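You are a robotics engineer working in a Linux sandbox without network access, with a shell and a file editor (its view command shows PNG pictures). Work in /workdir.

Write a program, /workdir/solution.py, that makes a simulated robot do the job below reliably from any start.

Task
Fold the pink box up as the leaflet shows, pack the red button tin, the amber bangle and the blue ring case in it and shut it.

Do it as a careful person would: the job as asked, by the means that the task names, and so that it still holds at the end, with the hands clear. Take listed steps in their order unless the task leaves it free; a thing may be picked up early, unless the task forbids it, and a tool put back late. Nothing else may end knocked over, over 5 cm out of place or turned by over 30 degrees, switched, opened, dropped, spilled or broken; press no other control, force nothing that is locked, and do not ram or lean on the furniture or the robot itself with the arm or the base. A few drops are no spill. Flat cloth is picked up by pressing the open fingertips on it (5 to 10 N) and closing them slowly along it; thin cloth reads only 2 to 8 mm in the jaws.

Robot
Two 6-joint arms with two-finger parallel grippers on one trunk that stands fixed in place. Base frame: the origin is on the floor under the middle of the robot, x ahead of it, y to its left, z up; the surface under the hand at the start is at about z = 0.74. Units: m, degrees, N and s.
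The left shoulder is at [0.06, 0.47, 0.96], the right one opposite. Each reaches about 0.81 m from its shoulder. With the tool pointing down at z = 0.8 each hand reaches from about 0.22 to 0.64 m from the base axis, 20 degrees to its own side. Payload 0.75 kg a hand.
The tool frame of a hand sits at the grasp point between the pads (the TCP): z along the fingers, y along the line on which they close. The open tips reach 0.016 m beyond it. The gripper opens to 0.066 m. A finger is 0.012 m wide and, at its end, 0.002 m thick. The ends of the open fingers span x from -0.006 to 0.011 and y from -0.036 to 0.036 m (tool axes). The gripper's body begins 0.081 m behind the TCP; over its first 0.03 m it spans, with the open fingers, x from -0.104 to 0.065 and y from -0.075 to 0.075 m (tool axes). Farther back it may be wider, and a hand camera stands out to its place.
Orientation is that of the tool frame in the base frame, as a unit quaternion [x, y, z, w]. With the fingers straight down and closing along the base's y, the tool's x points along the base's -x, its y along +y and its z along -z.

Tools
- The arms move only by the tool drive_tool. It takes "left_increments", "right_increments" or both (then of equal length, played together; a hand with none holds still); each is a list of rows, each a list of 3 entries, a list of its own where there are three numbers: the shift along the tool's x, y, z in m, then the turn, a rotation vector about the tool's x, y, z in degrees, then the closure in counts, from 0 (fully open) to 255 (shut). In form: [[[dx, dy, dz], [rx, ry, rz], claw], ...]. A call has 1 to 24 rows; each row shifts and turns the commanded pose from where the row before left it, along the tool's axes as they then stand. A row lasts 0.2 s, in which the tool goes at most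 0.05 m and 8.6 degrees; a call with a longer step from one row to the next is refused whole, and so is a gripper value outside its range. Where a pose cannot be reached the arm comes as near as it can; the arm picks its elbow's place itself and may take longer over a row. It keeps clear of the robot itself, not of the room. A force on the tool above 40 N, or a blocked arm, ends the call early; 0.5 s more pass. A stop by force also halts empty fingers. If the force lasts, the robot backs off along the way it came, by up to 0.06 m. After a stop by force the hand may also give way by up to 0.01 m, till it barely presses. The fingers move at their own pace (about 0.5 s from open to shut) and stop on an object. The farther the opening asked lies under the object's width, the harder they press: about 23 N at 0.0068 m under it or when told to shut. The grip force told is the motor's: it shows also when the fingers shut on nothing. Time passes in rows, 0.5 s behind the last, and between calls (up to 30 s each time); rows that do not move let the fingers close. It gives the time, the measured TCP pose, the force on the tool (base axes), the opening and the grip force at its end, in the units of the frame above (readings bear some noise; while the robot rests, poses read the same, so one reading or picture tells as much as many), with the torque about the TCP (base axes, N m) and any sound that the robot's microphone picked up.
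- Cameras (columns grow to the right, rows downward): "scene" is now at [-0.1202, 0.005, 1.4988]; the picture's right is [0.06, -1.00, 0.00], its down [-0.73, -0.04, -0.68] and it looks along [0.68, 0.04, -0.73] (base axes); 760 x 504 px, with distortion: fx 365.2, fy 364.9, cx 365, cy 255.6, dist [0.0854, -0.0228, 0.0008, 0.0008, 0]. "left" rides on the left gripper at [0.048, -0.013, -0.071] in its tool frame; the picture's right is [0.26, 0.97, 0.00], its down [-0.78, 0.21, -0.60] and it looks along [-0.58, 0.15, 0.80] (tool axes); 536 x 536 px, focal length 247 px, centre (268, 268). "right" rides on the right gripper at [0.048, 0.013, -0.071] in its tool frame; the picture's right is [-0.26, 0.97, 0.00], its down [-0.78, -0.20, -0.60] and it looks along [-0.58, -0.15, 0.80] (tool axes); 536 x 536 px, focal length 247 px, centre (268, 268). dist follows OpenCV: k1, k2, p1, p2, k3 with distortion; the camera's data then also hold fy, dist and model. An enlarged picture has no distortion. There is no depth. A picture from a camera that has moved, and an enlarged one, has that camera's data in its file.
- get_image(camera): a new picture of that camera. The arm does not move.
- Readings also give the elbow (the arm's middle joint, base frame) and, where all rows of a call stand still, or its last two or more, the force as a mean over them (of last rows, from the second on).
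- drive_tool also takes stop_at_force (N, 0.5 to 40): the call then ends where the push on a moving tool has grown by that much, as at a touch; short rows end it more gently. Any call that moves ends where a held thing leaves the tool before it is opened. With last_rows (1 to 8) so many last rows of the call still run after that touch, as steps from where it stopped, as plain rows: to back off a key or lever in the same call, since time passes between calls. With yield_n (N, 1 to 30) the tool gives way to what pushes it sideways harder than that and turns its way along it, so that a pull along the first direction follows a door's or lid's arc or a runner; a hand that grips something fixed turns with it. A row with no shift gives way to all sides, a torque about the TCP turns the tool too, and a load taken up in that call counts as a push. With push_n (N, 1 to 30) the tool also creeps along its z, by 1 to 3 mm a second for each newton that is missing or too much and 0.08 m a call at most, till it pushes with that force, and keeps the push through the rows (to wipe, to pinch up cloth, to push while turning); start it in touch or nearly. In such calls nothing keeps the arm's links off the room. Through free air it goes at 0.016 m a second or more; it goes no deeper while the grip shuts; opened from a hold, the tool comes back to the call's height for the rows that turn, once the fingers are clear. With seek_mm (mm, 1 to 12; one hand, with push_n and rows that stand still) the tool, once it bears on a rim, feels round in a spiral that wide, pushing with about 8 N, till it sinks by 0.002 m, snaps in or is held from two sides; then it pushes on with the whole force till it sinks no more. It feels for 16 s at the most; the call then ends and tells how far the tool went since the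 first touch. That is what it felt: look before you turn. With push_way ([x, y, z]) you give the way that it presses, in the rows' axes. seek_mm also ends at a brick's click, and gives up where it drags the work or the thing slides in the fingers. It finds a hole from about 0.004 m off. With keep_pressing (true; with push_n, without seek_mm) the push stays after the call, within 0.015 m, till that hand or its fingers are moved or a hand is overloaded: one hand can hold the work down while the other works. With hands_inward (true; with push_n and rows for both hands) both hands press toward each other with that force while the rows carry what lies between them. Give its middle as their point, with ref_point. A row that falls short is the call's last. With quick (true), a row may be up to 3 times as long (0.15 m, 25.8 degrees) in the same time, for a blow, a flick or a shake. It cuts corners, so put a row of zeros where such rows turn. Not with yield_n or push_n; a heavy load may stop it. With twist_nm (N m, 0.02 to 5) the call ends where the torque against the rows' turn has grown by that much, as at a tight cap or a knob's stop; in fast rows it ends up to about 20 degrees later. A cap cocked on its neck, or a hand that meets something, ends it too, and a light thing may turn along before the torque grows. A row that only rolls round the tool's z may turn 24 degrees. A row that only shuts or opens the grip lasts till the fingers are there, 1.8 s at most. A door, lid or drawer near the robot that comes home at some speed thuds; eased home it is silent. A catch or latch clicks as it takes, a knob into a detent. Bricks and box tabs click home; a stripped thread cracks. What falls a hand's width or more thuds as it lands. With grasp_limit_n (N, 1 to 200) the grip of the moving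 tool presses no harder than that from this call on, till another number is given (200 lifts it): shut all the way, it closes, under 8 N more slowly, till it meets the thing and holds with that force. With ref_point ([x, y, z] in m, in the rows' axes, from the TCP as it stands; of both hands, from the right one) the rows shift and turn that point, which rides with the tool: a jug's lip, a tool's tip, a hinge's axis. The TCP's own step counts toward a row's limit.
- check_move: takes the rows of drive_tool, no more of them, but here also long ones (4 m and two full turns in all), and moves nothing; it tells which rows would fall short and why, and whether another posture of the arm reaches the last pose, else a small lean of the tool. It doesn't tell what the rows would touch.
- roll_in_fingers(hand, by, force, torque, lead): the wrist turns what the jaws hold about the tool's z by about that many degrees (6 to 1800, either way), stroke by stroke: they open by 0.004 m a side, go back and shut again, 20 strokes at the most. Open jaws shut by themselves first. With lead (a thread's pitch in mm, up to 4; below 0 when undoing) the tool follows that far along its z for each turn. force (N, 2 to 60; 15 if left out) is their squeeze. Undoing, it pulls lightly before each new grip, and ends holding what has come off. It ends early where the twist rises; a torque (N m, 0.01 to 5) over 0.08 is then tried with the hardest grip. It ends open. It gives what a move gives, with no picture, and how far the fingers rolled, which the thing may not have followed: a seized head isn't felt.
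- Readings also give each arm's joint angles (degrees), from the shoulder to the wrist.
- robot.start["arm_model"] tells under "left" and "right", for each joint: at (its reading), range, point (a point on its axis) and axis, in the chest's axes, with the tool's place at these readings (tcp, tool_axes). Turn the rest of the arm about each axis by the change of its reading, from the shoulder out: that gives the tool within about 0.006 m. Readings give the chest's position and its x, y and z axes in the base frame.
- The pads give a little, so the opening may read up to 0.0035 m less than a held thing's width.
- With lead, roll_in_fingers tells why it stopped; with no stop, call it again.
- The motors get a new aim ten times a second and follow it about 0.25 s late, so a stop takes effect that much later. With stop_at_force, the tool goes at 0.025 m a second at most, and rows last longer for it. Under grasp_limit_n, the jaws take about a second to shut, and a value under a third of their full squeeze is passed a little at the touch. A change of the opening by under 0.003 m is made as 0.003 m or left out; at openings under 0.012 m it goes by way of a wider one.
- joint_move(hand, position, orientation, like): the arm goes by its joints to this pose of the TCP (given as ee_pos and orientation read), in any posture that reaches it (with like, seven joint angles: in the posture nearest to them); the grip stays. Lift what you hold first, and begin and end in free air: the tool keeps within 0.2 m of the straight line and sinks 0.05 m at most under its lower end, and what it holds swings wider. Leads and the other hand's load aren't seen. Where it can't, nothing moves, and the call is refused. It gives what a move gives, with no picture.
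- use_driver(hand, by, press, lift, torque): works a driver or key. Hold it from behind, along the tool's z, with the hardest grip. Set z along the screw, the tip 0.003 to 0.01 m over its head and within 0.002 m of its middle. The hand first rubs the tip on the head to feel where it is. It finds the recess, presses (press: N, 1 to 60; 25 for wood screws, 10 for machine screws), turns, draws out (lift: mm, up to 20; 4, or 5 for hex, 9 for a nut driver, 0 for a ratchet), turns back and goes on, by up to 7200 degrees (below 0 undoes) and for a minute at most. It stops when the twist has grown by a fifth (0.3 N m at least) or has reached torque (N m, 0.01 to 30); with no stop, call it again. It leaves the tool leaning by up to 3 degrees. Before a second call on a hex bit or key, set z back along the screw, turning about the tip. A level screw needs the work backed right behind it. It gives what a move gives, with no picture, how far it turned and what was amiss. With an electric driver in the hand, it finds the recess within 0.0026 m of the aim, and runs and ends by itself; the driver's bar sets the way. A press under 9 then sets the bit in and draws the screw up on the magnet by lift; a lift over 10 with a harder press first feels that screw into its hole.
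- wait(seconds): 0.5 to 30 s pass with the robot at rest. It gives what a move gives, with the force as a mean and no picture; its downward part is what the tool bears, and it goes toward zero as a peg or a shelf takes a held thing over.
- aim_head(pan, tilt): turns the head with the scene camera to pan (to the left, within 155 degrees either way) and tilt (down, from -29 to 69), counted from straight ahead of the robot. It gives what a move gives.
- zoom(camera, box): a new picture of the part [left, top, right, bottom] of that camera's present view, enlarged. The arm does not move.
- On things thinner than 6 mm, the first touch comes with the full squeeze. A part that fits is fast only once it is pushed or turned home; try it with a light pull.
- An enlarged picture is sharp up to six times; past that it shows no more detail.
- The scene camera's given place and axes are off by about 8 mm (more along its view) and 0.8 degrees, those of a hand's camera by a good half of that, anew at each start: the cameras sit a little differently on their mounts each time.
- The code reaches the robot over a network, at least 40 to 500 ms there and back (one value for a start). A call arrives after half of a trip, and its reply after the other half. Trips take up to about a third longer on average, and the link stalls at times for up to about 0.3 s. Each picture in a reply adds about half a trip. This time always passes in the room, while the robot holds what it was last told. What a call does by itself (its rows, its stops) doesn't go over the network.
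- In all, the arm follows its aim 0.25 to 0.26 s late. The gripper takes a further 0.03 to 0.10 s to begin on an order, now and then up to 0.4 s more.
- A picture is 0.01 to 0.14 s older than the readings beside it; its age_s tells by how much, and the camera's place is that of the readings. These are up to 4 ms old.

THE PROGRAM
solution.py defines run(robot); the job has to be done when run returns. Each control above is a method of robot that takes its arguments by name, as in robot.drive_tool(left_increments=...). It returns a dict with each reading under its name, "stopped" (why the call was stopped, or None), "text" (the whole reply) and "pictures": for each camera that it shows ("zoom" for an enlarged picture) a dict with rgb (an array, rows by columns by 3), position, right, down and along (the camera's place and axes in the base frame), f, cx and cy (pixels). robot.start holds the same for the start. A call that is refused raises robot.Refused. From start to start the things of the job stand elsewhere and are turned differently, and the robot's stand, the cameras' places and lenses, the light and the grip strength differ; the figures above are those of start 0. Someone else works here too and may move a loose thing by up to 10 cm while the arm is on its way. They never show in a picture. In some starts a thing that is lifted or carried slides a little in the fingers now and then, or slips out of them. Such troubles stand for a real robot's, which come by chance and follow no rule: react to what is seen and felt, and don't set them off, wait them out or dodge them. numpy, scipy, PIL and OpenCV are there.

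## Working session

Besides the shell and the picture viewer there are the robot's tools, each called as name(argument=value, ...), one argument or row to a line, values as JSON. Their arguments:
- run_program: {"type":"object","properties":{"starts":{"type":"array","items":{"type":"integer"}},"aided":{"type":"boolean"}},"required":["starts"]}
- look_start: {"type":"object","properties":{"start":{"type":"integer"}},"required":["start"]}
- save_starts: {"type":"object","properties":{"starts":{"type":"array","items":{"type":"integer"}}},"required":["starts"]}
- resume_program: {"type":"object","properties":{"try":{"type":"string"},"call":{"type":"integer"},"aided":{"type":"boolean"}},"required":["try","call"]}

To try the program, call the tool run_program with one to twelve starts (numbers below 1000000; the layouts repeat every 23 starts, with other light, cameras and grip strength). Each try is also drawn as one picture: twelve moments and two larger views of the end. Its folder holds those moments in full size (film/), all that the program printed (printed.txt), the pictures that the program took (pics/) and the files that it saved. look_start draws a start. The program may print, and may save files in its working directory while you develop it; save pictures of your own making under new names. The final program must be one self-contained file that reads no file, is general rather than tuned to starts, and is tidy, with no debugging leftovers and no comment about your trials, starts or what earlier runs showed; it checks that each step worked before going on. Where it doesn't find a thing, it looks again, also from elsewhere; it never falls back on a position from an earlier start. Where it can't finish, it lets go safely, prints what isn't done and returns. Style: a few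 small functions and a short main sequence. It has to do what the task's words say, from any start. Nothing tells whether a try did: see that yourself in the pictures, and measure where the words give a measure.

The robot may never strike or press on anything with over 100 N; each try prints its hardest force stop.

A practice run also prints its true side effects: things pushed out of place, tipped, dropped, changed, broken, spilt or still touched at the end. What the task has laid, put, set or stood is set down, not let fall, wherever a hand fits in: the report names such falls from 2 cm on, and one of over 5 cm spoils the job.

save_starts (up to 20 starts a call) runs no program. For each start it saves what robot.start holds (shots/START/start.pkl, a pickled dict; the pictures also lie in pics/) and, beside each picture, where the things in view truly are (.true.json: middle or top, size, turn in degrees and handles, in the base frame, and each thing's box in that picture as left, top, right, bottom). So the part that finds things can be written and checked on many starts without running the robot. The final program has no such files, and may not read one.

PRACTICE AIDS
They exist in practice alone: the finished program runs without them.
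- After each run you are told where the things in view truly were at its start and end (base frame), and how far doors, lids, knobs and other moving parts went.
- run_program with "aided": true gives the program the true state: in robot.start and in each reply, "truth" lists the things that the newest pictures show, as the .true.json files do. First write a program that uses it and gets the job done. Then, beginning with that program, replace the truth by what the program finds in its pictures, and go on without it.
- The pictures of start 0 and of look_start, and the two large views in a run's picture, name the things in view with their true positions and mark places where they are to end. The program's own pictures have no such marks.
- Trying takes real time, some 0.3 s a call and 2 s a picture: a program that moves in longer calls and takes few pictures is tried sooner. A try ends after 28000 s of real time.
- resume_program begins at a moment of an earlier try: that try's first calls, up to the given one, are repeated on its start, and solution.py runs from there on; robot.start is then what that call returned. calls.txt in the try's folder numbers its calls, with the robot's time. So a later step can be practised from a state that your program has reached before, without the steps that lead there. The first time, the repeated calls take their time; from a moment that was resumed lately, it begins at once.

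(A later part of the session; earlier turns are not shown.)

```bash
cd /workdir && ls && ls src dev runs && wc -l src/* dev/*.py && cat src/a_geometry.py
```

```text
dev
pics
runs
shots
solution.py
src
start0
dev:
c5.pkl
debug.py
env.py
fitgeo.py
geo.py
kin.py
last.sh
m.sh
mk.sh
mont.py
old
rect.py
state.pkl
t1.py
t2.py
t3.py
t4.py
t5.py
t6.py
t7.py

runs:
002_start0
003_start0
004_start5
005_start5
006_start5
007_start5
008_start5
009_start5
010_start5
011_start5
012_start3
013_start5
014_start5
015_start4
015_start5
016_start5
017_start5
018_start5
019_start5
020_start5
021_start5
022_start5
023_start5
024_start5
025_start5
026_start5

src:
a_geometry.py
b_vision.py
c_belief.py
d_rig.py
e_fold.py
  196 src/a_geometry.py
  141 src/b_vision.py
   73 src/c_belief.py
  194 src/d_rig.py
  113 src/e_fold.py
   58 dev/debug.py
    7 dev/env.py
   37 dev/fitgeo.py
   28 dev/geo.py
   19 dev/kin.py
   17 dev/mont.py
   19 dev/rect.py
   15 dev/t1.py
   48 dev/t2.py
   12 dev/t3.py
    9 dev/t4.py
   19 dev/t5.py
   12 dev/t6.py
   11 dev/t7.py
 1028 total
"""Fold the pink mailer box, pack the three things in it and shut it."""
import cv2
import numpy as np
from scipy.optimize import least_squares
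from scipy.spatial.transform import Rotation

# ---------------------------------------------------------------- geometry
# A pose is a pair (position, rotation matrix).

X, Y, Z = np.eye(3)
TABLE = 0.74
HANDS = ("left", "right")
OTHER = {"left": "right", "right": "left"}


def unit(v):
    v = np.asarray(v, float)
    return v / np.linalg.norm(v)


def expm(w):
    return cv2.Rodrigues(np.array(w, float))[0]


def logm(R):
    return Rotation.from_matrix(R).as_rotvec()


def rot(axis, degrees):
    return expm(unit(axis) * np.radians(degrees))


def comp(A, B):
    return A[0] + A[1] @ B[0], A[1] @ B[1]


def inv(A):
    return -A[1].T @ A[0], A[1].T


def put(A, points):
    return np.asarray(points, float) @ A[1].T + A[0]


def nudge(A, x):
    """The pose shifted and turned by x along its own axes."""
    return comp(A, (x[:3], expm(x[3:6])))


def change(A, B):
    p, R = comp(inv(A), B)
    return np.r_[p, logm(R)]


def frame(z, y):
    z = unit(z)
    y = unit(np.asarray(y, float) - z * np.dot(y, z))
    return np.column_stack([np.cross(y, z), y, z])


def aim(lean, toward, closing):
    """Tool axes: leaning `lean` degrees, tips toward the azimuth `toward`; upright, y lies at the azimuth `closing`."""
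    return rot(rot(Z, toward) @ -Y, lean) @ frame(-Z, rot(Z, closing) @ X)


def mm(*values):
    return np.array(values, float) / 1000


# ---------------------------------------------------------------- the arms

UPPER, FORE, WRIST = 0.3058, 0.3, 0.1998
LOW = np.array([-175, -104, 2, -175, -105, -175])
HIGH = np.array([175, 70, 178, 175, 126, 175])
STIFFNESS = np.array([63, 270, 220, 25, 45, 10])
SAG = np.array([0, 2.15, 1.85, 2.6, 0, 0])
TOOL_AXES = np.array([[0, 0, 1.0], [0, 1, 0], [-1, 0, 0]])
OPEN = 0.066


def shoulder(hand):
    return np.array([0.06, 0.47 if hand == "left" else -0.47, 0.96])


def chain(hand, q):
    """The joints' axes, a point on each, and the tool's pose."""
    s = 1 if hand == "right" else -1
    links = (shoulder(hand), 0 * X, 0.0595 * X + 0.3 * Z, FORE * X, 0 * X, 0 * X)
    p, R, axes, points = np.zeros(3), np.eye(3), [], []
    for axis, link, angle in zip((s * Z, Y, Y, s * X, Y, s * X), links, q - np.array([0, 0, 90, 0, 0, 0])):
        p = p + R @ link
        axes.append(R @ axis)
        points.append(p)
        R = R @ expm(axis * np.radians(angle))
    return np.array(axes), np.array(points), (p + WRIST * R[:, 0], R @ TOOL_AXES)


def joints_for(hand, pose, like=None):
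    """Elbow-up joint angles for a pose (nearest to `like`), and the reach that is left."""
    s = 1 if hand == "right" else -1
    w = pose[0] - WRIST * pose[1][:, 2] - shoulder(hand)
    heading, out, far = np.arctan2(w[1], w[0]), np.hypot(w[0], w[1]), np.linalg.norm(w)
    up = np.arctan2(w[2], out) + np.arccos(min(1, (UPPER**2 + far**2 - FORE**2) / (2 * UPPER * far)))
    fore = np.arctan2(w[2] - UPPER * np.sin(up), out - UPPER * np.cos(up))
    M = (expm(Z * heading) @ expm(-Y * fore)).T @ pose[1] @ TOOL_AXES.T
    q2 = 78.78 - np.degrees(up)
    options = []
    for k in (1, -1):
        wrist = np.degrees([s * np.arctan2(k * M[1, 0], -k * M[2, 0]), k * np.arccos(np.clip(M[0, 0], -1, 1)),
                            s * np.arctan2(k * M[0, 1], k * M[0, 2])])
        q = np.r_[s * np.degrees(heading), q2, 90 - np.degrees(fore) - q2, wrist]
        options.append(q if like is None else like + (q - like + 180) % 360 - 180)
    q = options[0] if like is None else min(options, key=lambda q: np.abs(q - like).sum())
    return q, UPPER + FORE - far


def pad(side, opening=OPEN):
    """The end of one finger's gripping face, in the tool's frame."""
    return np.array([0.003, side * opening / 2, 0.016])


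TIP = pad(0)


def finger(side, opening=OPEN, length=0.03):
    """The corners of a finger's wedge, from its end back."""
    return np.array([(x, side * y, 0.016 - b) for b in (0, length)
                     for x in (-0.0018 - 0.343 * b, 0.008 + 0.209 * b)
                     for y in (opening / 2 + 0.091 * b, opening / 2 + 0.0021 + 0.413 * b)])


def lowest(axes, opening=OPEN):
    """The lowest corner of the fingers' ends, in the tool's frame, when the tool has these axes."""
    corners = np.vstack([finger(side, opening)[:4] for side in (1, -1)])
    heights = corners @ axes[2]
    return corners[heights < heights.min() + 1e-4].mean(0)


# ---------------------------------------------------------------- the blank
# Box frame: origin under the middle of the floor, y toward the front wall, x toward the far side.


def blank():
    """Each panel's parent, a point on its crease, its way out from there and its outline."""
    def strip(half):
        return half + [(-x, y) for x, y in half[::-1]]

    panels = {
        "floor": (None, (0, 0), (0, 0), strip([(86.3, -75.7), (86.3, 75.4)])),
        "front": ("floor", (0, 75.4), (0, 1), strip([(86.3, 75.4), (86.3, 127.9)])),
        "top": ("front", (0, 127.9), (0, 1), strip([(83.5, 127.9), (83.5, 133.8)])),
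        "inner": ("top", (0, 133.8), (0, 1), strip([(83.3, 133.8), (80.4, 183.3), (65.6, 183.3), (62.2, 185.8),
                                                    (32.4, 185.8), (29.1, 183.3)])),
        "back": ("floor", (0, -75.7), (0, -1), strip([(86.3, -128.3), (86.3, -75.7)])),
        "lid": ("back", (0, -128.3), (0, -1), strip([(82.3, -270.5), (82.3, -128.3)])),
        "flap": ("lid", (0, -270.5), (0, -1), strip([(65.7, -314.3), (77.3, -270.5)])),
    }
    wall = [(86.3, -72.7), (138.2, -72.7), (138.2, 72.7), (86.3, 72.7)]
    ear = [(88.8, 72.7), (136.3, 72.7), (136.3, 111.4), (126.3, 131.3), (88.8, 131.3)]
    wing = [(82.3, -264.2), (126.6, -246.7), (126.6, -182.7), (118.3, -166), (109.2, -151.7), (100.2, -141.7),
            (91.1, -135.5), (82.3, -133.7)]
    for s, side in ((1, "far"), (-1, "near")):
        panels[side] = ("floor", (s * 86.3, 0), (s, 0), [(s * x, y) for x, y in wall][::s])
        panels[side + " wing"] = ("lid", (s * 82.3, 0), (s, 0), [(s * x, y) for x, y in wing][::s])
        for e, end in ((1, " front ear"), (-1, " back ear")):
            panels[side + end] = (side, (0, e * 72.7), (0, e), [(s * x, e * y) for x, y in ear][::s * e])
    return {name: (parent, mm(*at, 0), np.array([*out, 0.0]), np.array([mm(*p, 0) for p in outline]))
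            for name, (parent, at, out, outline) in panels.items()}


PANELS = blank()
CREASES = list(PANELS)[1:]


def panel_poses(angles):
    poses = {"floor": (0.001 * Z, np.eye(3))}
    for name in CREASES:
        parent, at, out, _ = PANELS[name]
        R = expm(np.array([out[1], -out[0], 0]) * np.radians(angles.get(name, 0)))
        poses[name] = comp(poses[parent], (at - R @ at, R))
    return poses


def rim(outline, gap=0.003):
    """Points along an outline, and its direction at each."""
    points, ways = [], []
    for a, b in zip(outline, np.roll(outline, -1, 0)):
        n = int(np.linalg.norm(b - a) / gap)
        points += [a + (b - a) * (i + 0.5) / n for i in range(n)]
        ways += [unit(b - a)] * n
    return np.array(points), np.array(ways)


RIMS = {name: rim(panel[3]) for name, panel in PANELS.items()}
```

```bash
cd /workdir && cat src/b_vision.py src/c_belief.py
```

```text
# ---------------------------------------------------------------- pictures


class Picture:
    """One camera picture, with how pink and how bright each pixel is."""

    def __init__(self, data):
        self.data = data
        self.pose = (np.array(data["position"], float),
                     frame(data["along"], np.array(data["down"], float)))
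        self.rgb = cv2.GaussianBlur(data["rgb"].astype(np.float32), (0, 0), 0.9)
        r, g, b = cv2.split(self.rgb)
        self.light = (r + g + b) / 3
        self.pink = np.where(r > g, (r + b - 2 * g) / (self.light + 12), 0).astype(np.float32)

    def project(self, camera, points):
        c, d = self.data, (points - camera[0]) @ camera[1]
        x, y = (d[..., i] / np.maximum(d[..., 2], 0.01) for i in (0, 1))
        if c.get("dist") is not None:
            k1, k2, p1, p2, k3 = c["dist"]
            r2 = np.minimum(x * x + y * y, 2.5)
            g = 1 + k1 * r2 + k2 * r2**2 + k3 * r2**3
            x, y = x * g + 2 * p1 * x * y + p2 * (r2 + 2 * x * x), y * g + p1 * (r2 + 2 * y * y) + 2 * p2 * x * y
        return np.stack([c["f"] * x + c["cx"] - 0.5, c.get("fy", c["f"]) * y + c["cy"] - 0.5], -1)

    def silhouette(self, camera, angles):
        mask = np.zeros(self.light.shape, np.uint8)
        for name, pose in panel_poses(angles).items():
            outline = put(pose, PANELS[name][3])
            if ((outline - camera[0]) @ camera[1][:, 2]).max() > 0.01:
                corners = np.clip(self.project(camera, outline), -8000, 8000)
                cv2.fillPoly(mask, [np.round(corners * 4).astype(np.int32)], 1, shift=2)
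        return mask

    def levels(self, mask):
        """How pink the card and its surroundings are, and the light below which a pixel is the robot."""
        card = (mask > 0) & (self.pink > 0.2)
        if card.sum() < 200:
            return 0.35, 0.0, 50.0
        light = np.median(self.light[card])
        rest = (mask == 0) & (self.light > 0.45 * light) & (self.pink < 0.2)
        return np.median(self.pink[card]), np.median(self.pink[rest]) if rest.any() else 0.0, 0.36 * light


def sample(image, pixels):
    p = pixels.astype(np.float32).reshape(len(pixels), -1, 2)
    return cv2.remap(image, p[..., 0], p[..., 1], cv2.INTER_LINEAR).reshape(pixels.shape[:-1])


def card_edges(picture, camera, angles, reach):
    """For each panel: its rim points on the silhouette, the card's edge seen next to them and the normals."""
    mask = picture.silhouette(camera, angles)
    card, rest, dark = picture.levels(mask)
    level, steps, found = (card + rest) / 2, np.arange(-reach - 5.0, reach + 6), {}
    for name, pose in panel_poses(angles).items():
        points, ways = RIMS[name]
        face = np.sign((camera[0] - put(pose, points[0])) @ pose[1][:, 2])
        points = points + 0.0009 * face * Z
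        p = picture.project(camera, put(pose, points))
        d = picture.project(camera, put(pose, points + 1e-4 * ways)) - p
        n = face * np.stack([-d[:, 1], d[:, 0]], 1) / (np.linalg.norm(d, axis=1, keepdims=True) + 1e-12)
        ok = (p > 3).all(1) & (p < np.array(mask.shape[::-1]) - 4).all(1)
        ok &= (put(pose, points) - camera[0]) @ camera[1][:, 2] > 0.02
        ok &= ~sample(mask, p[:, None] + np.array([3, 6, 10])[:, None] * n[:, None]).any(1)
        if not ok.any():
            continue
        points, p, n = points[ok], p[ok], n[ok]
        lines = p[:, None] + steps[:, None] * n[:, None]
        pink, light, i = sample(picture.pink, lines), sample(picture.light, lines), np.arange(5, len(steps) - 6)
        on = pink > level
        edge = on[:, i - 4] & on[:, i - 2] & on[:, i] & ~on[:, i + 1] & ~on[:, i + 3] & ~on[:, i + 5]
        edge &= (light[:, i - 3] > dark) & (light[:, i + 5] > dark) & (pink[:, i - 3] < card + 0.35)
        rows = np.flatnonzero(edge.any(1))
        if len(rows):
            j = i[np.where(edge[rows], abs(steps[i] + 0.5), 1e9).argmin(1)]
            shift = steps[j] + (pink[rows, j] - level) / (pink[rows, j] - pink[rows, j + 1])
            found[name] = points[rows], p[rows] + shift[:, None] * n[rows], n[rows]
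    return found


def fit_card(picture, camera, angles, covariance, reaches):
    """Fit the camera's pose in the box frame and the fold angles: their change, its covariance, the points that agree."""
    prior, y = np.linalg.inv(covariance), np.zeros(len(covariance))

    def state(y):
        return nudge(camera, y), {name: angles[name] + np.degrees(a) for name, a in zip(CREASES, y[6:])}

    def misfit(y):
        at, folds = state(y)
        poses = panel_poses(folds)
        return np.concatenate([[]] + [((picture.project(at, put(poses[name], points)) - seen) * n).sum(1)
                                      for name, (points, seen, n) in found.items()])

    for reach in reaches:
        found, spread = card_edges(picture, *state(y), reach), max(0.5, reach / 4)
        e = misfit(y)
        J = np.stack([(misfit(y + d) - e) / 1e-5 for d in 1e-5 * np.eye(len(y))], 1)
        for _ in range(3):
            weight = 1 / (1 + (e / spread) ** 2) / (3 * spread) ** 2
            information = J.T @ (J * weight[:, None]) + prior
            y = y - np.linalg.solve(information, J.T @ (weight * e) + prior @ y)
            e = misfit(y)
    return y, np.linalg.inv(information), int((abs(e) < 1.5).sum())


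def finger_edges(picture, camera, reach):
    """The open fingers' outline in a hand camera: rows of two corners and a pixel seen between them."""
    rows, steps = [], np.arange(-reach - 3.0, reach + 4)
    for corners in (finger(1), finger(-1)):
        p = picture.project(camera, corners)
        hull = cv2.convexHull(p.astype(np.float32), returnPoints=False)[:, 0]
        for a, b in zip(hull, np.roll(hull, -1)):
            length = np.linalg.norm(p[b] - p[a])
            if min(a, b) > 3 or length < 8:
                continue
            d = (p[b] - p[a]) / length
            n = np.array([d[1], -d[0]]) * np.sign((p[a] - p.mean(0)) @ [d[1], -d[0]])
            starts = p[a] + np.arange(3, length - 2, 3)[:, None] * d
            for start, v in zip(starts, sample(picture.light, starts[:, None] + steps[:, None] * n)):
                j = ((v[2:] - v[:-2]) / (v[2:] + v[:-2] + 20))[2:-2].argmax() + 3
                if v[j + 3] > 1.6 * v[j - 3] + 10:
                    at = np.interp((v[j - 3] + v[j + 3]) / 2, np.maximum.accumulate(v[j - 3:j + 4]), steps[j - 3:j + 4])
                    rows.append((*corners[a], *corners[b], *(start + at * n)))
    return np.array(rows).reshape(-1, 8)


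def find_mount(picture, told):
    """Where a hand camera really sits on its tool, from the open fingers that it sees."""
    def misfit(x):
        a = picture.project(nudge(told, x), edges[:, :3])
        d, seen = picture.project(nudge(told, x), edges[:, 3:6]) - a, edges[:, 6:] - a
        e = (d[:, 0] * seen[:, 1] - d[:, 1] * seen[:, 0]) / np.linalg.norm(d, axis=1) / max(reach / 4, 0.5)
        return np.r_[np.sign(e) * np.sqrt(np.log1p(e**2)) / 2, x / mm(3, 3, 7, 4, 4, 4)]

    x = np.zeros(6)
    for reach in (30, 20, 12, 8, 5, 3):
        edges = finger_edges(picture, nudge(told, x), reach)
        x = least_squares(misfit, x, x_scale=0.001, max_nfev=8).x
    return nudge(told, x)


# ---------------------------------------------------------------- what the robot believes


def box_pose(place):
    return np.array([place[0], place[1], TABLE]), expm(Z * place[2])


class Belief:
    """A Kalman filter over the arms' and cameras' errors, the box's pose and its fold angles."""

    JOINTS = {"left": slice(0, 6), "right": slice(6, 12)}
    SHIFT = {"left": slice(12, 15), "right": slice(15, 18)}
    CAMERA = {"left": slice(18, 24), "right": slice(24, 30), "scene": slice(30, 36)}
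    BOX, FOLDS = slice(36, 39), slice(39, 39 + len(CREASES))

    def __init__(self):
        arm, mount = np.radians([1, 1, 1.3, 3.5, 1.5, 3.5]), mm(0.7, 0.7, 0.7, 5, 5, 5)
        self.P = np.diag(np.r_[arm, arm, [0.001] * 6, mount, mount, mm(6, 6, 12, 14, 14, 14),
                               0.01, 0.01, 0.03, [0.002] * len(CREASES)] ** 2)
        self.x = np.zeros(len(self.P))
        self.mount = {}

    def box(self, x=None):
        return box_pose((self.x if x is None else x)[self.BOX])

    @property
    def angles(self):
        return dict(zip(CREASES, np.degrees(self.x[self.FOLDS])))

    def expect(self, name, degrees, doubt):
        """Start afresh on a fold angle."""
        i = self.FOLDS.start + CREASES.index(name)
        self.P[i], self.P[:, i] = 0, 0
        self.x[i], self.P[i, i] = np.radians(degrees), np.radians(doubt) ** 2

    def doubt_box(self, metres):
        self.P[self.BOX, self.BOX] += np.diag(np.array([metres, metres, 6 * metres]) ** 2)

    def tool(self, hand, q, x=None):
        """Where the tool is when its joints read so."""
        x = self.x if x is None else x
        p, R = chain(hand, q + np.degrees(x[self.JOINTS[hand]]))[2]
        return p + x[self.SHIFT[hand]], R

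    def joints(self, hand, pose, like):
        """What the joints read when the tool is truly at a pose."""
        q = joints_for(hand, (pose[0] - self.x[self.SHIFT[hand]], pose[1]), like)[0]
        return q - np.degrees(self.x[self.JOINTS[hand]])

    def camera(self, name, picture, q=None, x=None):
        """The true pose of the camera that took a picture."""
        x = self.x if x is None else x
        pose = picture.pose if name == "scene" else comp(self.tool(name, q, x), self.mount[name])
        return nudge(pose, x[self.CAMERA[name]])

    def update(self, name, picture, q=None, reaches=(30, 20, 12, 8, 5, 3, 3), least=40):
        """Take in a picture of the box; tells how many edge points agree with the result."""
        def view(x):
            return comp(inv(self.box(x)), self.camera(name, picture, q, x))

        now, n = view(self.x), len(self.x)
        G = np.vstack([np.stack([change(now, view(self.x + d)) / 1e-4 for d in 1e-4 * np.eye(n)], 1),
                       np.eye(n)[self.FOLDS]])
        slack = mm(0.5, 0.5, 0.5, 1, 1, 1) if name == "scene" else mm(0.8, 0.8, 0.8, 4, 4, 4)
        before = G @ self.P @ G.T + np.diag(np.r_[slack, [0.003] * len(CREASES)] ** 2)
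        y, after, agree = fit_card(picture, now, self.angles, before, reaches)
        if agree >= least:
            gain = self.P @ G.T @ np.linalg.inv(before)
            self.x = self.x + gain @ y
            self.P = self.P - gain @ (before - after) @ gain.T
        return agree
```

```bash
cd /workdir && cat src/d_rig.py src/e_fold.py
```

```text
# ---------------------------------------------------------------- driving the robot


class Trouble(Exception):
    """A step did not work."""


def read_pose(readings, hand):
    return np.array(readings[hand + "_ee_pos"], float), Rotation.from_quat(readings[hand + "_orientation"]).as_matrix()


def between(A, B, t):
    return A[0] + t * (B[0] - A[0]), A[1] @ expm(t * logm(A[1].T @ B[1]))


def rows_through(way):
    """The way, cut into steps that a row may take."""
    poses = way[:1]
    for last, pose in zip(way, way[1:]):
        d = change(last, pose)
        n = int(np.ceil(max(np.linalg.norm(d[:3]) / 0.049, np.degrees(np.linalg.norm(d[3:])) / 8.5, 1e-9)))
        poses += [between(last, pose, i / n) for i in range(1, n + 1)]
    return poses


def claw(opening):
    return int(round(255 * (1 - np.clip(opening / 0.066, 0, 1))))


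class Arm:
    """What one arm was last asked for: a true pose, a push and the tool's point that gives it."""

    def __init__(self, pose):
        self.pose, self.push, self.point, self.command = pose, np.zeros(3), TIP, pose
        self.q, self.drag, self.trim, self.claw = None, np.zeros(6), np.zeros(6), 0
        self.lost = False


class Rig:
    """The robot, driven in true poses of the base frame."""

    def __init__(self, robot):
        self.robot, self.readings, self.belief = robot, dict(robot.start), Belief()
        self.scene = Picture(robot.start["pictures"]["scene"])
        self.arms = {hand: Arm(read_pose(self.readings, hand)) for hand in HANDS}
        for hand, arm in self.arms.items():
            picture = Picture(robot.start["pictures"][hand])
            self.belief.mount[hand] = find_mount(picture, comp(inv(arm.pose), picture.pose))
            self.anchor(hand)

    def call(self, control, **arguments):
        reply = getattr(self.robot, control)(**arguments)
        self.readings.update(reply)
        return reply

    def joints(self, hand):
        told = np.delete(np.array(self.readings[hand + "_joint angles"], float), 2)
        return joints_for(hand, read_pose(self.readings, hand), told)[0]

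    def tool(self, hand):
        return self.belief.tool(hand, self.joints(hand))

    def force(self, hand):
        return np.array(self.readings[hand + "_force"], float)

    def opening(self, hand):
        return self.readings[hand + "_opening"]

    def restart(self, hand, command):
        arm = self.arms[hand]
        arm.command, arm.pose, arm.q = command, self.tool(hand), self.joints(hand)
        arm.push, arm.drag, arm.trim, arm.lost = np.zeros(3), np.zeros(6), np.zeros(6), False

    def anchor(self, hand):
        """Send the arm to where it is, so that its commanded pose is known."""
        p, R = read_pose(self.readings, hand)
        self.call("joint_move", hand=hand, position=p.tolist(), orientation=Rotation.from_matrix(R).as_quat().tolist())
        self.restart(hand, (p, R))

    def command(self, hand, pose, push, point):
        """The pose to command so that the tool comes to a true pose and its point pushes with that force."""
        arm = self.arms[hand]
        q = self.belief.joints(hand, pose, arm.q)
        axes, points, tool = chain(hand, q)
        levers = np.cross(axes, put(tool, point) - points)
        q = q + np.degrees(levers @ push / STIFFNESS)
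        arm.drag = np.clip(arm.drag + (q - arm.q) / 0.08, -1, 1)
        arm.trim = arm.trim * np.exp(-abs(q - arm.q) / 10)
        arm.q, arm.pose, arm.push, arm.point = q, pose, push, point
        friction = np.array([0.1, -1.6 * levers[1, 2], 0.42, 0.15, 0.18, 0.18])
        return chain(hand, q + arm.drag * friction + SAG * levers[:, 2] + arm.trim)[2]

    def plan(self, hand, poses, push=(0, 0, 0), point=TIP, step=0.025, turn=7.0):
        """The commands through these poses; `push` is one force to end with, or one for each pose."""
        arm, way = self.arms[hand], []
        for pose, force in zip(poses, np.broadcast_to(np.array(push, float), (len(poses), 3))):
            start, before, d = arm.pose, arm.push, change(arm.pose, pose)
            n = int(np.ceil(max(np.linalg.norm(d[:3]) / step, np.degrees(np.linalg.norm(d[3:])) / turn,
                                np.linalg.norm(force - before) / 4, 1e-9)))
            way += [self.command(hand, between(start, pose, t), before + t * (force - before), point)
                    for t in np.arange(1, n + 1) / n]
        return way

    def drive(self, ways, rest=1, **options):
        """Play each hand's commands and rest for some rows; tells whether it got through unstopped."""
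        poses = {hand: rows_through([self.arms[hand].command] + way) for hand, way in ways.items()}
        count = max(map(len, poses.values())) + rest
        poses = {hand: way + way[-1:] * (count - len(way)) for hand, way in poses.items()}
        for i in range(0, count - 1, 24):
            rows = {hand + "_increments": [[d[:3].tolist(), np.degrees(d[3:]).tolist(), self.arms[hand].claw]
                                           for d in map(change, way[i:i + 24], way[i + 1:])]
                    for hand, way in poses.items()}
            reply = self.call("drive_tool", **options, **rows)
            if reply["stopped"]:
                for hand in HANDS:
                    self.restart(hand, read_pose(reply, hand))
                return False
            for hand in ways:
                self.arms[hand].lost |= hand + " hand out of reach" in reply["text"]
        for hand, way in poses.items():
            self.arms[hand].command = way[-1]
        return True

    def move(self, hand, poses, opening=None, push=(0, 0, 0), point=TIP, step=0.025, turn=7.0, **options):
        if opening is not None:
            self.arms[hand].claw = claw(opening)
        return self.drive({hand: self.plan(hand, poses, push, point, step, turn)}, **options)

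    def grip(self, hand, opening, **options):
        return self.move(hand, [], opening, **options)

    def shift(self, hand, by, opening=None, **options):
        p, R = self.arms[hand].pose
        return self.move(hand, [(p + by, R)], opening, **options)

    def travel(self, hand, pose, opening=None, height=0.11):
        """Rise, swing over by the joints and come down to a pose."""
        def raised(pose):
            return pose[0] + max(0, TABLE + height - put(pose, TIP)[2]) * Z, pose[1]

        arm = self.arms[hand]
        if arm.lost:
            self.move(hand, [raised(arm.pose)])
            self.anchor(hand)
        start, end = raised(arm.pose), raised(pose)
        a, b = joints_for(hand, start, arm.q)[0], joints_for(hand, end)[0]
        way = [chain(hand, a + t * (b - a))[2] for t in np.linspace(0, 1, int(abs(b - a).max() / 7) + 2)]
        way = [(between(start, end, t)[0], R) for t, (_, R) in zip(np.linspace(0, 1, len(way)), way)]
        return self.move(hand, way + [pose], opening, step=0.04, turn=8.0, rest=2)

    def park(self, hand):
        self.travel(hand, (np.array([0.27, 0.36 if hand == "left" else -0.44, 1.0]), aim(0, 0, 90)), OPEN)

    def settle(self, hand, poses, within=0.0008, point=TIP, **options):
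        """Go through poses in free air and take out what the soft joints leave at the last."""
        arm = self.arms[hand]
        self.move(hand, poses, rest=2, **options)
        for _ in range(3):
            if np.linalg.norm(put(arm.pose, point) - put(self.tool(hand), point)) < within:
                break
            arm.trim, arm.q = arm.trim + np.clip(0.7 * (arm.q - self.joints(hand)), -0.5, 0.5), self.joints(hand)
            self.move(hand, [arm.pose])

    def at(self, point, axes, of=TIP):
        """The tool pose that puts its point `of` on a point of the box frame, with axes given in that frame."""
        return comp(self.belief.box(), (np.asarray(point, float) - axes @ of, axes))

    def where(self, hand, point=TIP):
        """A point of the tool in the box frame."""
        return put(comp(inv(self.belief.box()), self.tool(hand)), point)

    def say(self, *a):
        pass

    def picture(self, camera):
        return Picture(self.call("get_image", camera=camera)["pictures"][camera])

    def close_up(self, points):
        """An enlarged scene picture that holds these points."""
        p = self.scene.project(self.belief.camera("scene", self.scene), np.asarray(points))
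        size = np.array(self.scene.light.shape[::-1], float)
        half = size * np.clip((np.ptp(p, axis=0) / size).max() * 1.15, 1 / 6, 0.99) / 2
        middle = np.clip((p.min(0) + p.max(0)) / 2, half, size - half)
        return Picture(self.call("zoom", camera="scene", box=[*(middle - half), *(middle + half)])["pictures"]["zoom"])

    def look(self, camera="scene", **options):
        """Update the belief from a new picture of the box."""
        if camera != "scene":
            return self.belief.update(camera, self.picture(camera), self.joints(camera), **options)
        poses = panel_poses(self.belief.angles)
        corners = np.vstack([put(poses[name], PANELS[name][3]) for name in PANELS])
        return self.belief.update(camera, self.close_up(put(self.belief.box(), corners)), **options)


# ---------------------------------------------------------------- sliding the box about


def leaning(hand, point, closing, least=0):
    """Tool axes in the base frame that lean away from the shoulder just enough to reach a point."""
    d = point - shoulder(hand)
    for lean in range(least, 42, 3):
        axes = aim(lean, np.degrees(np.arctan2(d[1], d[0])), closing)
        if joints_for(hand, (point - axes @ TIP, axes))[1] > 0.025:
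            break
    return axes


def slide(g, spots, goal, force=6):
    """Press a fingertip of each hand on its spot of the flat card and slide the box to (x, y, yaw)."""
    start = g.belief.x[Belief.BOX].copy()
    count = int(np.abs((goal - start) * [1, 1, 0.3]).max() / 0.008) + 2
    boxes = [box_pose(start + t * (goal - start)) for t in np.linspace(0, 1, count)]
    ways, tips = {}, {}
    for hand, spot in spots.items():
        points = [put(box, spot) for box in boxes]
        axes = leaning(hand, max(points, key=lambda p: np.linalg.norm(p - shoulder(hand))), 90)
        tips[hand] = lowest(axes, 0)
        ways[hand] = [(p - axes @ tips[hand], axes) for p in points]
        g.travel(hand, (ways[hand][0][0] + 0.008 * Z, axes), 0)
    g.drive({hand: g.plan(hand, way[:1], -force * Z, tips[hand]) for hand, way in ways.items()})
    before = {hand: put(g.tool(hand), tips[hand]) for hand in spots}
    for hand in spots:
        g.say("pressed", hand, tips[hand])
    plans = {}
    for hand, way in ways.items():
        d = way[-1][0] - way[0][0]
        level = (before[hand][2] - TABLE - 0.002) * Z
        push = force * (0.3 * d / max(np.linalg.norm(d), 0.005) - Z)
        plans[hand] = g.plan(hand, [(p + level, R) for p, R in way], push, tips[hand])
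    g.drive(plans, rest=2)
    for hand in spots:
        g.say("slid", hand, tips[hand])
    g.drive({hand: g.plan(hand, [g.tool(hand)]) for hand in spots})
    g.drive({hand: g.plan(hand, [(g.tool(hand)[0] + 0.03 * Z, g.tool(hand)[1])]) for hand in spots})
    g.belief.x[Belief.BOX] = goal
    g.belief.doubt_box(0.01)


# ---------------------------------------------------------------- folding a flat panel up


class Pinch:
    """One hand astride a crease: one finger presses beside it, the other takes the panel's edge up."""

    def __init__(self, g, hand, name, along, width, side):
        self.g, self.hand, self.width, self.side = g, hand, width, side
        _, at, self.out, _ = PANELS[name]
        self.crease = at + along * abs(np.cross(Z, self.out))
        self.foot = self.crease - (OPEN - width) / 2 * self.out + 0.002 * Z

    def pose(self, tilt, opening=OPEN, lift=0.0):
        axes = rot(np.cross(self.out, Z), tilt) @ frame(-Z, self.side * self.out)
        lift += 0.0021 * max(np.sin(np.radians(tilt)), 0)
        return self.g.at(self.foot + lift * Z, axes, pad(-self.side, opening))

    def level(self):
        """Feel for the table with one finger and for the card with the other: the tilt at which both touch."""
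        g, heights = self.g, []
        for tilt, side, lift in ((-4.5, self.side, 0.003), (1.0, -self.side, 0)):
            g.move(self.hand, [self.pose(tilt, lift=lift + 0.004)], rest=0)
            g.move(self.hand, [self.pose(tilt, lift=lift - 0.001)], push=-4 * Z, point=pad(side))
            heights.append(g.where(self.hand, pad(side))[2])
            g.say("touch", self.hand, pad(side))
        self.foot[2] = heights[1]
        return np.degrees((heights[0] + 0.0002 - heights[1]) / OPEN)

    def press(self, tilts, opening, force=16, **options):
        g = self.g
        g.move(self.hand, [self.pose(tilt, opening) for tilt in tilts], push=-force * Z,
               point=pad(-self.side, opening), turn=4, **options)

    def follow(self):
        """Take over where the pressing finger has got to; gives the opening."""
        opening = self.g.opening(self.hand)
        self.foot[:2] = self.g.where(self.hand, pad(-self.side, opening))[:2]
        return opening

    def fold(self, angle, most=47, hold=5):
        """One stroke; gives the angle to which the panel was bent."""
        g, hand = self.g, self.hand
        g.travel(hand, self.pose(-2, lift=0.065), OPEN)
        g.settle(hand, [self.pose(-2, lift=0.006)])
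        tilt = self.level() if angle < 8 else -1.0
        self.press([tilt], OPEN, 8)
        g.say("down", hand, pad(self.side))
        opening, gap = self.follow(), OPEN - (OPEN - self.width) / 2 - self.width * np.cos(np.radians(angle))
        while opening > 0.004:
            wanted = max(opening - gap - 0.012, 0)
            g.arms[hand].claw = claw(wanted)
            self.press([tilt], opening - gap, grasp_limit_n=6 if angle < 8 else 12, rest=4)
            opening, gap = self.follow(), min(0.008, g.opening(hand))
            g.say("shut", hand, pad(self.side, opening))
            if opening > wanted + 0.005:
                break
        for tilts in ([10], [25], [most]):
            self.press(tilts, opening, 18 if opening > 0.01 else 6)
            opening = self.follow()
            g.say(f"b{tilts[0]}", hand, pad(self.side, opening))
        g.call("wait", seconds=hold)
        back = 0 if opening < 0.01 else most / 2
        self.press([back], opening, 4)
        g.move(hand, [self.pose(back, opening, 0.003)])
        g.grip(hand, min(opening + 0.025, OPEN), grasp_limit_n=200)
        g.shift(hand, 0.06 * Z)
        return most + (85 if opening < 0.01 else angle + 3)
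```

```bash
cd /workdir && cat dev/debug.py dev/mk.sh dev/last.sh dev/m.sh dev/env.py
```

```text
import pickle, traceback, time
np.set_printoptions(precision=4, suppress=True, linewidth=170)
LOG = open('log.txt', 'w')
def log(*a): print(*a, file=LOG); LOG.flush()
NAMES={'front wall':'front','wall top':'top','inner wall':'inner','back wall':'back','lid':'lid','lid flap':'flap','left side':'far','right side':'near','left front ear':'far front ear','left back ear':'far back ear','right front ear':'near front ear','right back ear':'near back ear','left lid wing':'far wing','right lid wing':'near wing'}
def short(k): return k if ' ' not in k else k[0]+''.join(w[0] for w in k.split()[1:]).upper()
def overlay(pic,camera,ang):
    im=pic.data['rgb'][...,::-1].copy()
    for k,T in panel_poses(ang).items(): cv2.polylines(im,[np.round(np.clip(pic.project(camera,put(T,PANELS[k][3])),-4000,4000)*8).astype(np.int32)],True,(0,255,0),1,cv2.LINE_AA,3)
    return im
class Dev(Rig):
    def __init__(s,robot):
        s.T={}; s.last={}; s.n=0; s.marks={}; s.k=0
        if robot.start['time_s']>0:
            st=pickle.load(open('/workdir/dev/state.pkl','rb')); s.__dict__.update(st); s.belief=Belief(); s.belief.__dict__.update(st['belief']); s.scene=Picture(st['scene']); s.arms={h:Arm(None) for h in HANDS}; [s.arms[h].__dict__.update(st['arms'][h]) for h in HANDS]; s.robot=robot; s.readings.update(robot.start); s.marks={}
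        else: super().__init__(robot)
        s.note(robot.start)
    def note(s,r):
        for t in r.get('truth',[]): s.T[t['name'].replace('pink box ','')]=t
    def call(s,c,**a):
        r=super().call(c,**a); s.n+=1; s.note(r)
        if r.get('stopped'): log('   STOP',s.n,r['stopped'][:110])
        for l in r['text'].split('\n'):
            if any(w in l for w in('sound','heard','click','thud','short')): log('   TEXT',s.n,l[:150])
        return r
    def mark(s,name):
        st={k:v for k,v in s.__dict__.items() if k not in('robot','marks')}; st['belief']=dict(s.belief.__dict__); st['arms']={h:dict(a.__dict__) for h,a in s.arms.items()}; st['scene']=s.scene.data; st['readings']={k:v for k,v in s.readings.items() if k!='pictures'}
        pickle.dump(st,open(f'state_{name}.pkl','wb')); log('== mark',name,'call',s.n,'t',s.readings['time_s'])
    def true_angles(s): return {NAMES[k]:t['now'] for k,t in s.T.items() if k in NAMES}
    def cheat(s,box=False):
        for k,a in s.true_angles().items(): s.belief.expect(k,a,0.3)
        if box: b=s.T['pink box']; s.belief.x[Belief.BOX]=*b['centre'][:2],np.radians((b['yaw']+360)%360-180)
    def track(s):
        s.say('see'); s.cheat(True); s.belief.x[36:38]-=s.off
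    def say(s,tag,h=None,F=TIP):
        b=s.T.get('pink box'); B=s.belief.box(); o=f'{s.n} {tag:7s}'
        if h:
            T=comp(inv(B),s.tool(h)); o+=f" {h[0]} {(put(T,F)*1000).round(1)} F{(B[1].T@s.force(h)).round(0)} op{s.opening(h)*1000:.0f}/{s.readings[h+'_gripper_force']:.0f}"
        o+=' '+' '.join(f'{short(k)}={v:.0f}' if abs(v)>9 else f'{short(k)}={v}' for k,v in s.true_angles().items() if abs(v)>2.5 and abs(v-s.last.get(k,0))>0.7); s.last=s.true_angles()
        if b: o+=f" box{((np.array(b['centre'])-B[0])*1000).round().astype(int)}{(b['yaw']-np.degrees(s.belief.x[38]))%360-180:.0f} {b['tilt'] or ''}"
        log(o)
    def snap(s,P=None,r=0.1):
        P=put(s.belief.box(),np.zeros(3) if P is None else P); return s.close_up([P-r*Y,P+r*Y])
def run(robot):
    g=Dev(robot)
    try: main(g)
    except Exception: log(traceback.format_exc()[-800:])
    g.mark('end')
def calibrate(g):
    g.cheat(True)
    g.move('left',[(np.array([0.28,0.3,1.0]),aim(0,0,90))]); g.move('right',[(np.array([0.28,-0.4,1.0]),aim(0,0,90))],rest=2)
    n=[g.look(reaches=(40,30,20,12,8,5,3,3))]
    for h,s in(('right',-1),('left',1)):
        for p,R in(([-70,60*s,110],aim(15,-90*s,90)),([-50,40*s,90],aim(35,-110*s,90-50*s)),([20,50*s,80],aim(25,-20*s,90-90*s))):
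            g.move(h,[g.at(mm(*p),R)],rest=3); n.append(g.look(h,reaches=(50,40,30,20,12,8,5,3,3)))
        g.move(h,[(np.array([0.3,0.3*s,0.95]),aim(0,0,90))])
    g.off=np.array(g.T['pink box']['centre'][:2])-g.belief.x[36:38]
    g.say(f'cal{n}'); g.mark('cal')
#!/bin/bash
cat /workdir/src/[a-y]_*.py /workdir/dev/debug.py - > /workdir/solution.py
#!/bin/bash
cd /workdir; d=$(ls -d runs/* | tail -1); cat $d/log.txt; ls $d/pics 2>/dev/null | grep png | grep -v 000_ | sed "s/.png//" | tr "\n" " "
#!/bin/bash
# m.sh cols width [ids]: montage of the last run's pictures
cd /workdir; d=$(ls -d runs/* | tail -1); c=$1; w=$2; shift 2
if [ $# = 0 ]; then f=$(ls $d/pics/*.png | grep -v /000_); else f=$(for i in "$@"; do ls $d/pics/${i}_*.png; done); fi
python3 dev/mont.py $c $w $f
import os,json,sys,glob;os.chdir('/tmp')
for f in sorted(glob.glob('/workdir/src/[a-y]_*.py'))+['/workdir/dev/debug.py']: exec(compile(open(f).read(),f,'exec'))
os.chdir('/workdir'); sys.path.insert(0,'/workdir/dev')
from mont import mont
def load(f):
    c=json.load(open(f+'.json')); c={k:(np.array(v) if isinstance(v,list) else v) for k,v in c.items()}
    c['rgb']=cv2.imread(f+'.png')[...,::-1].copy(); return c
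```

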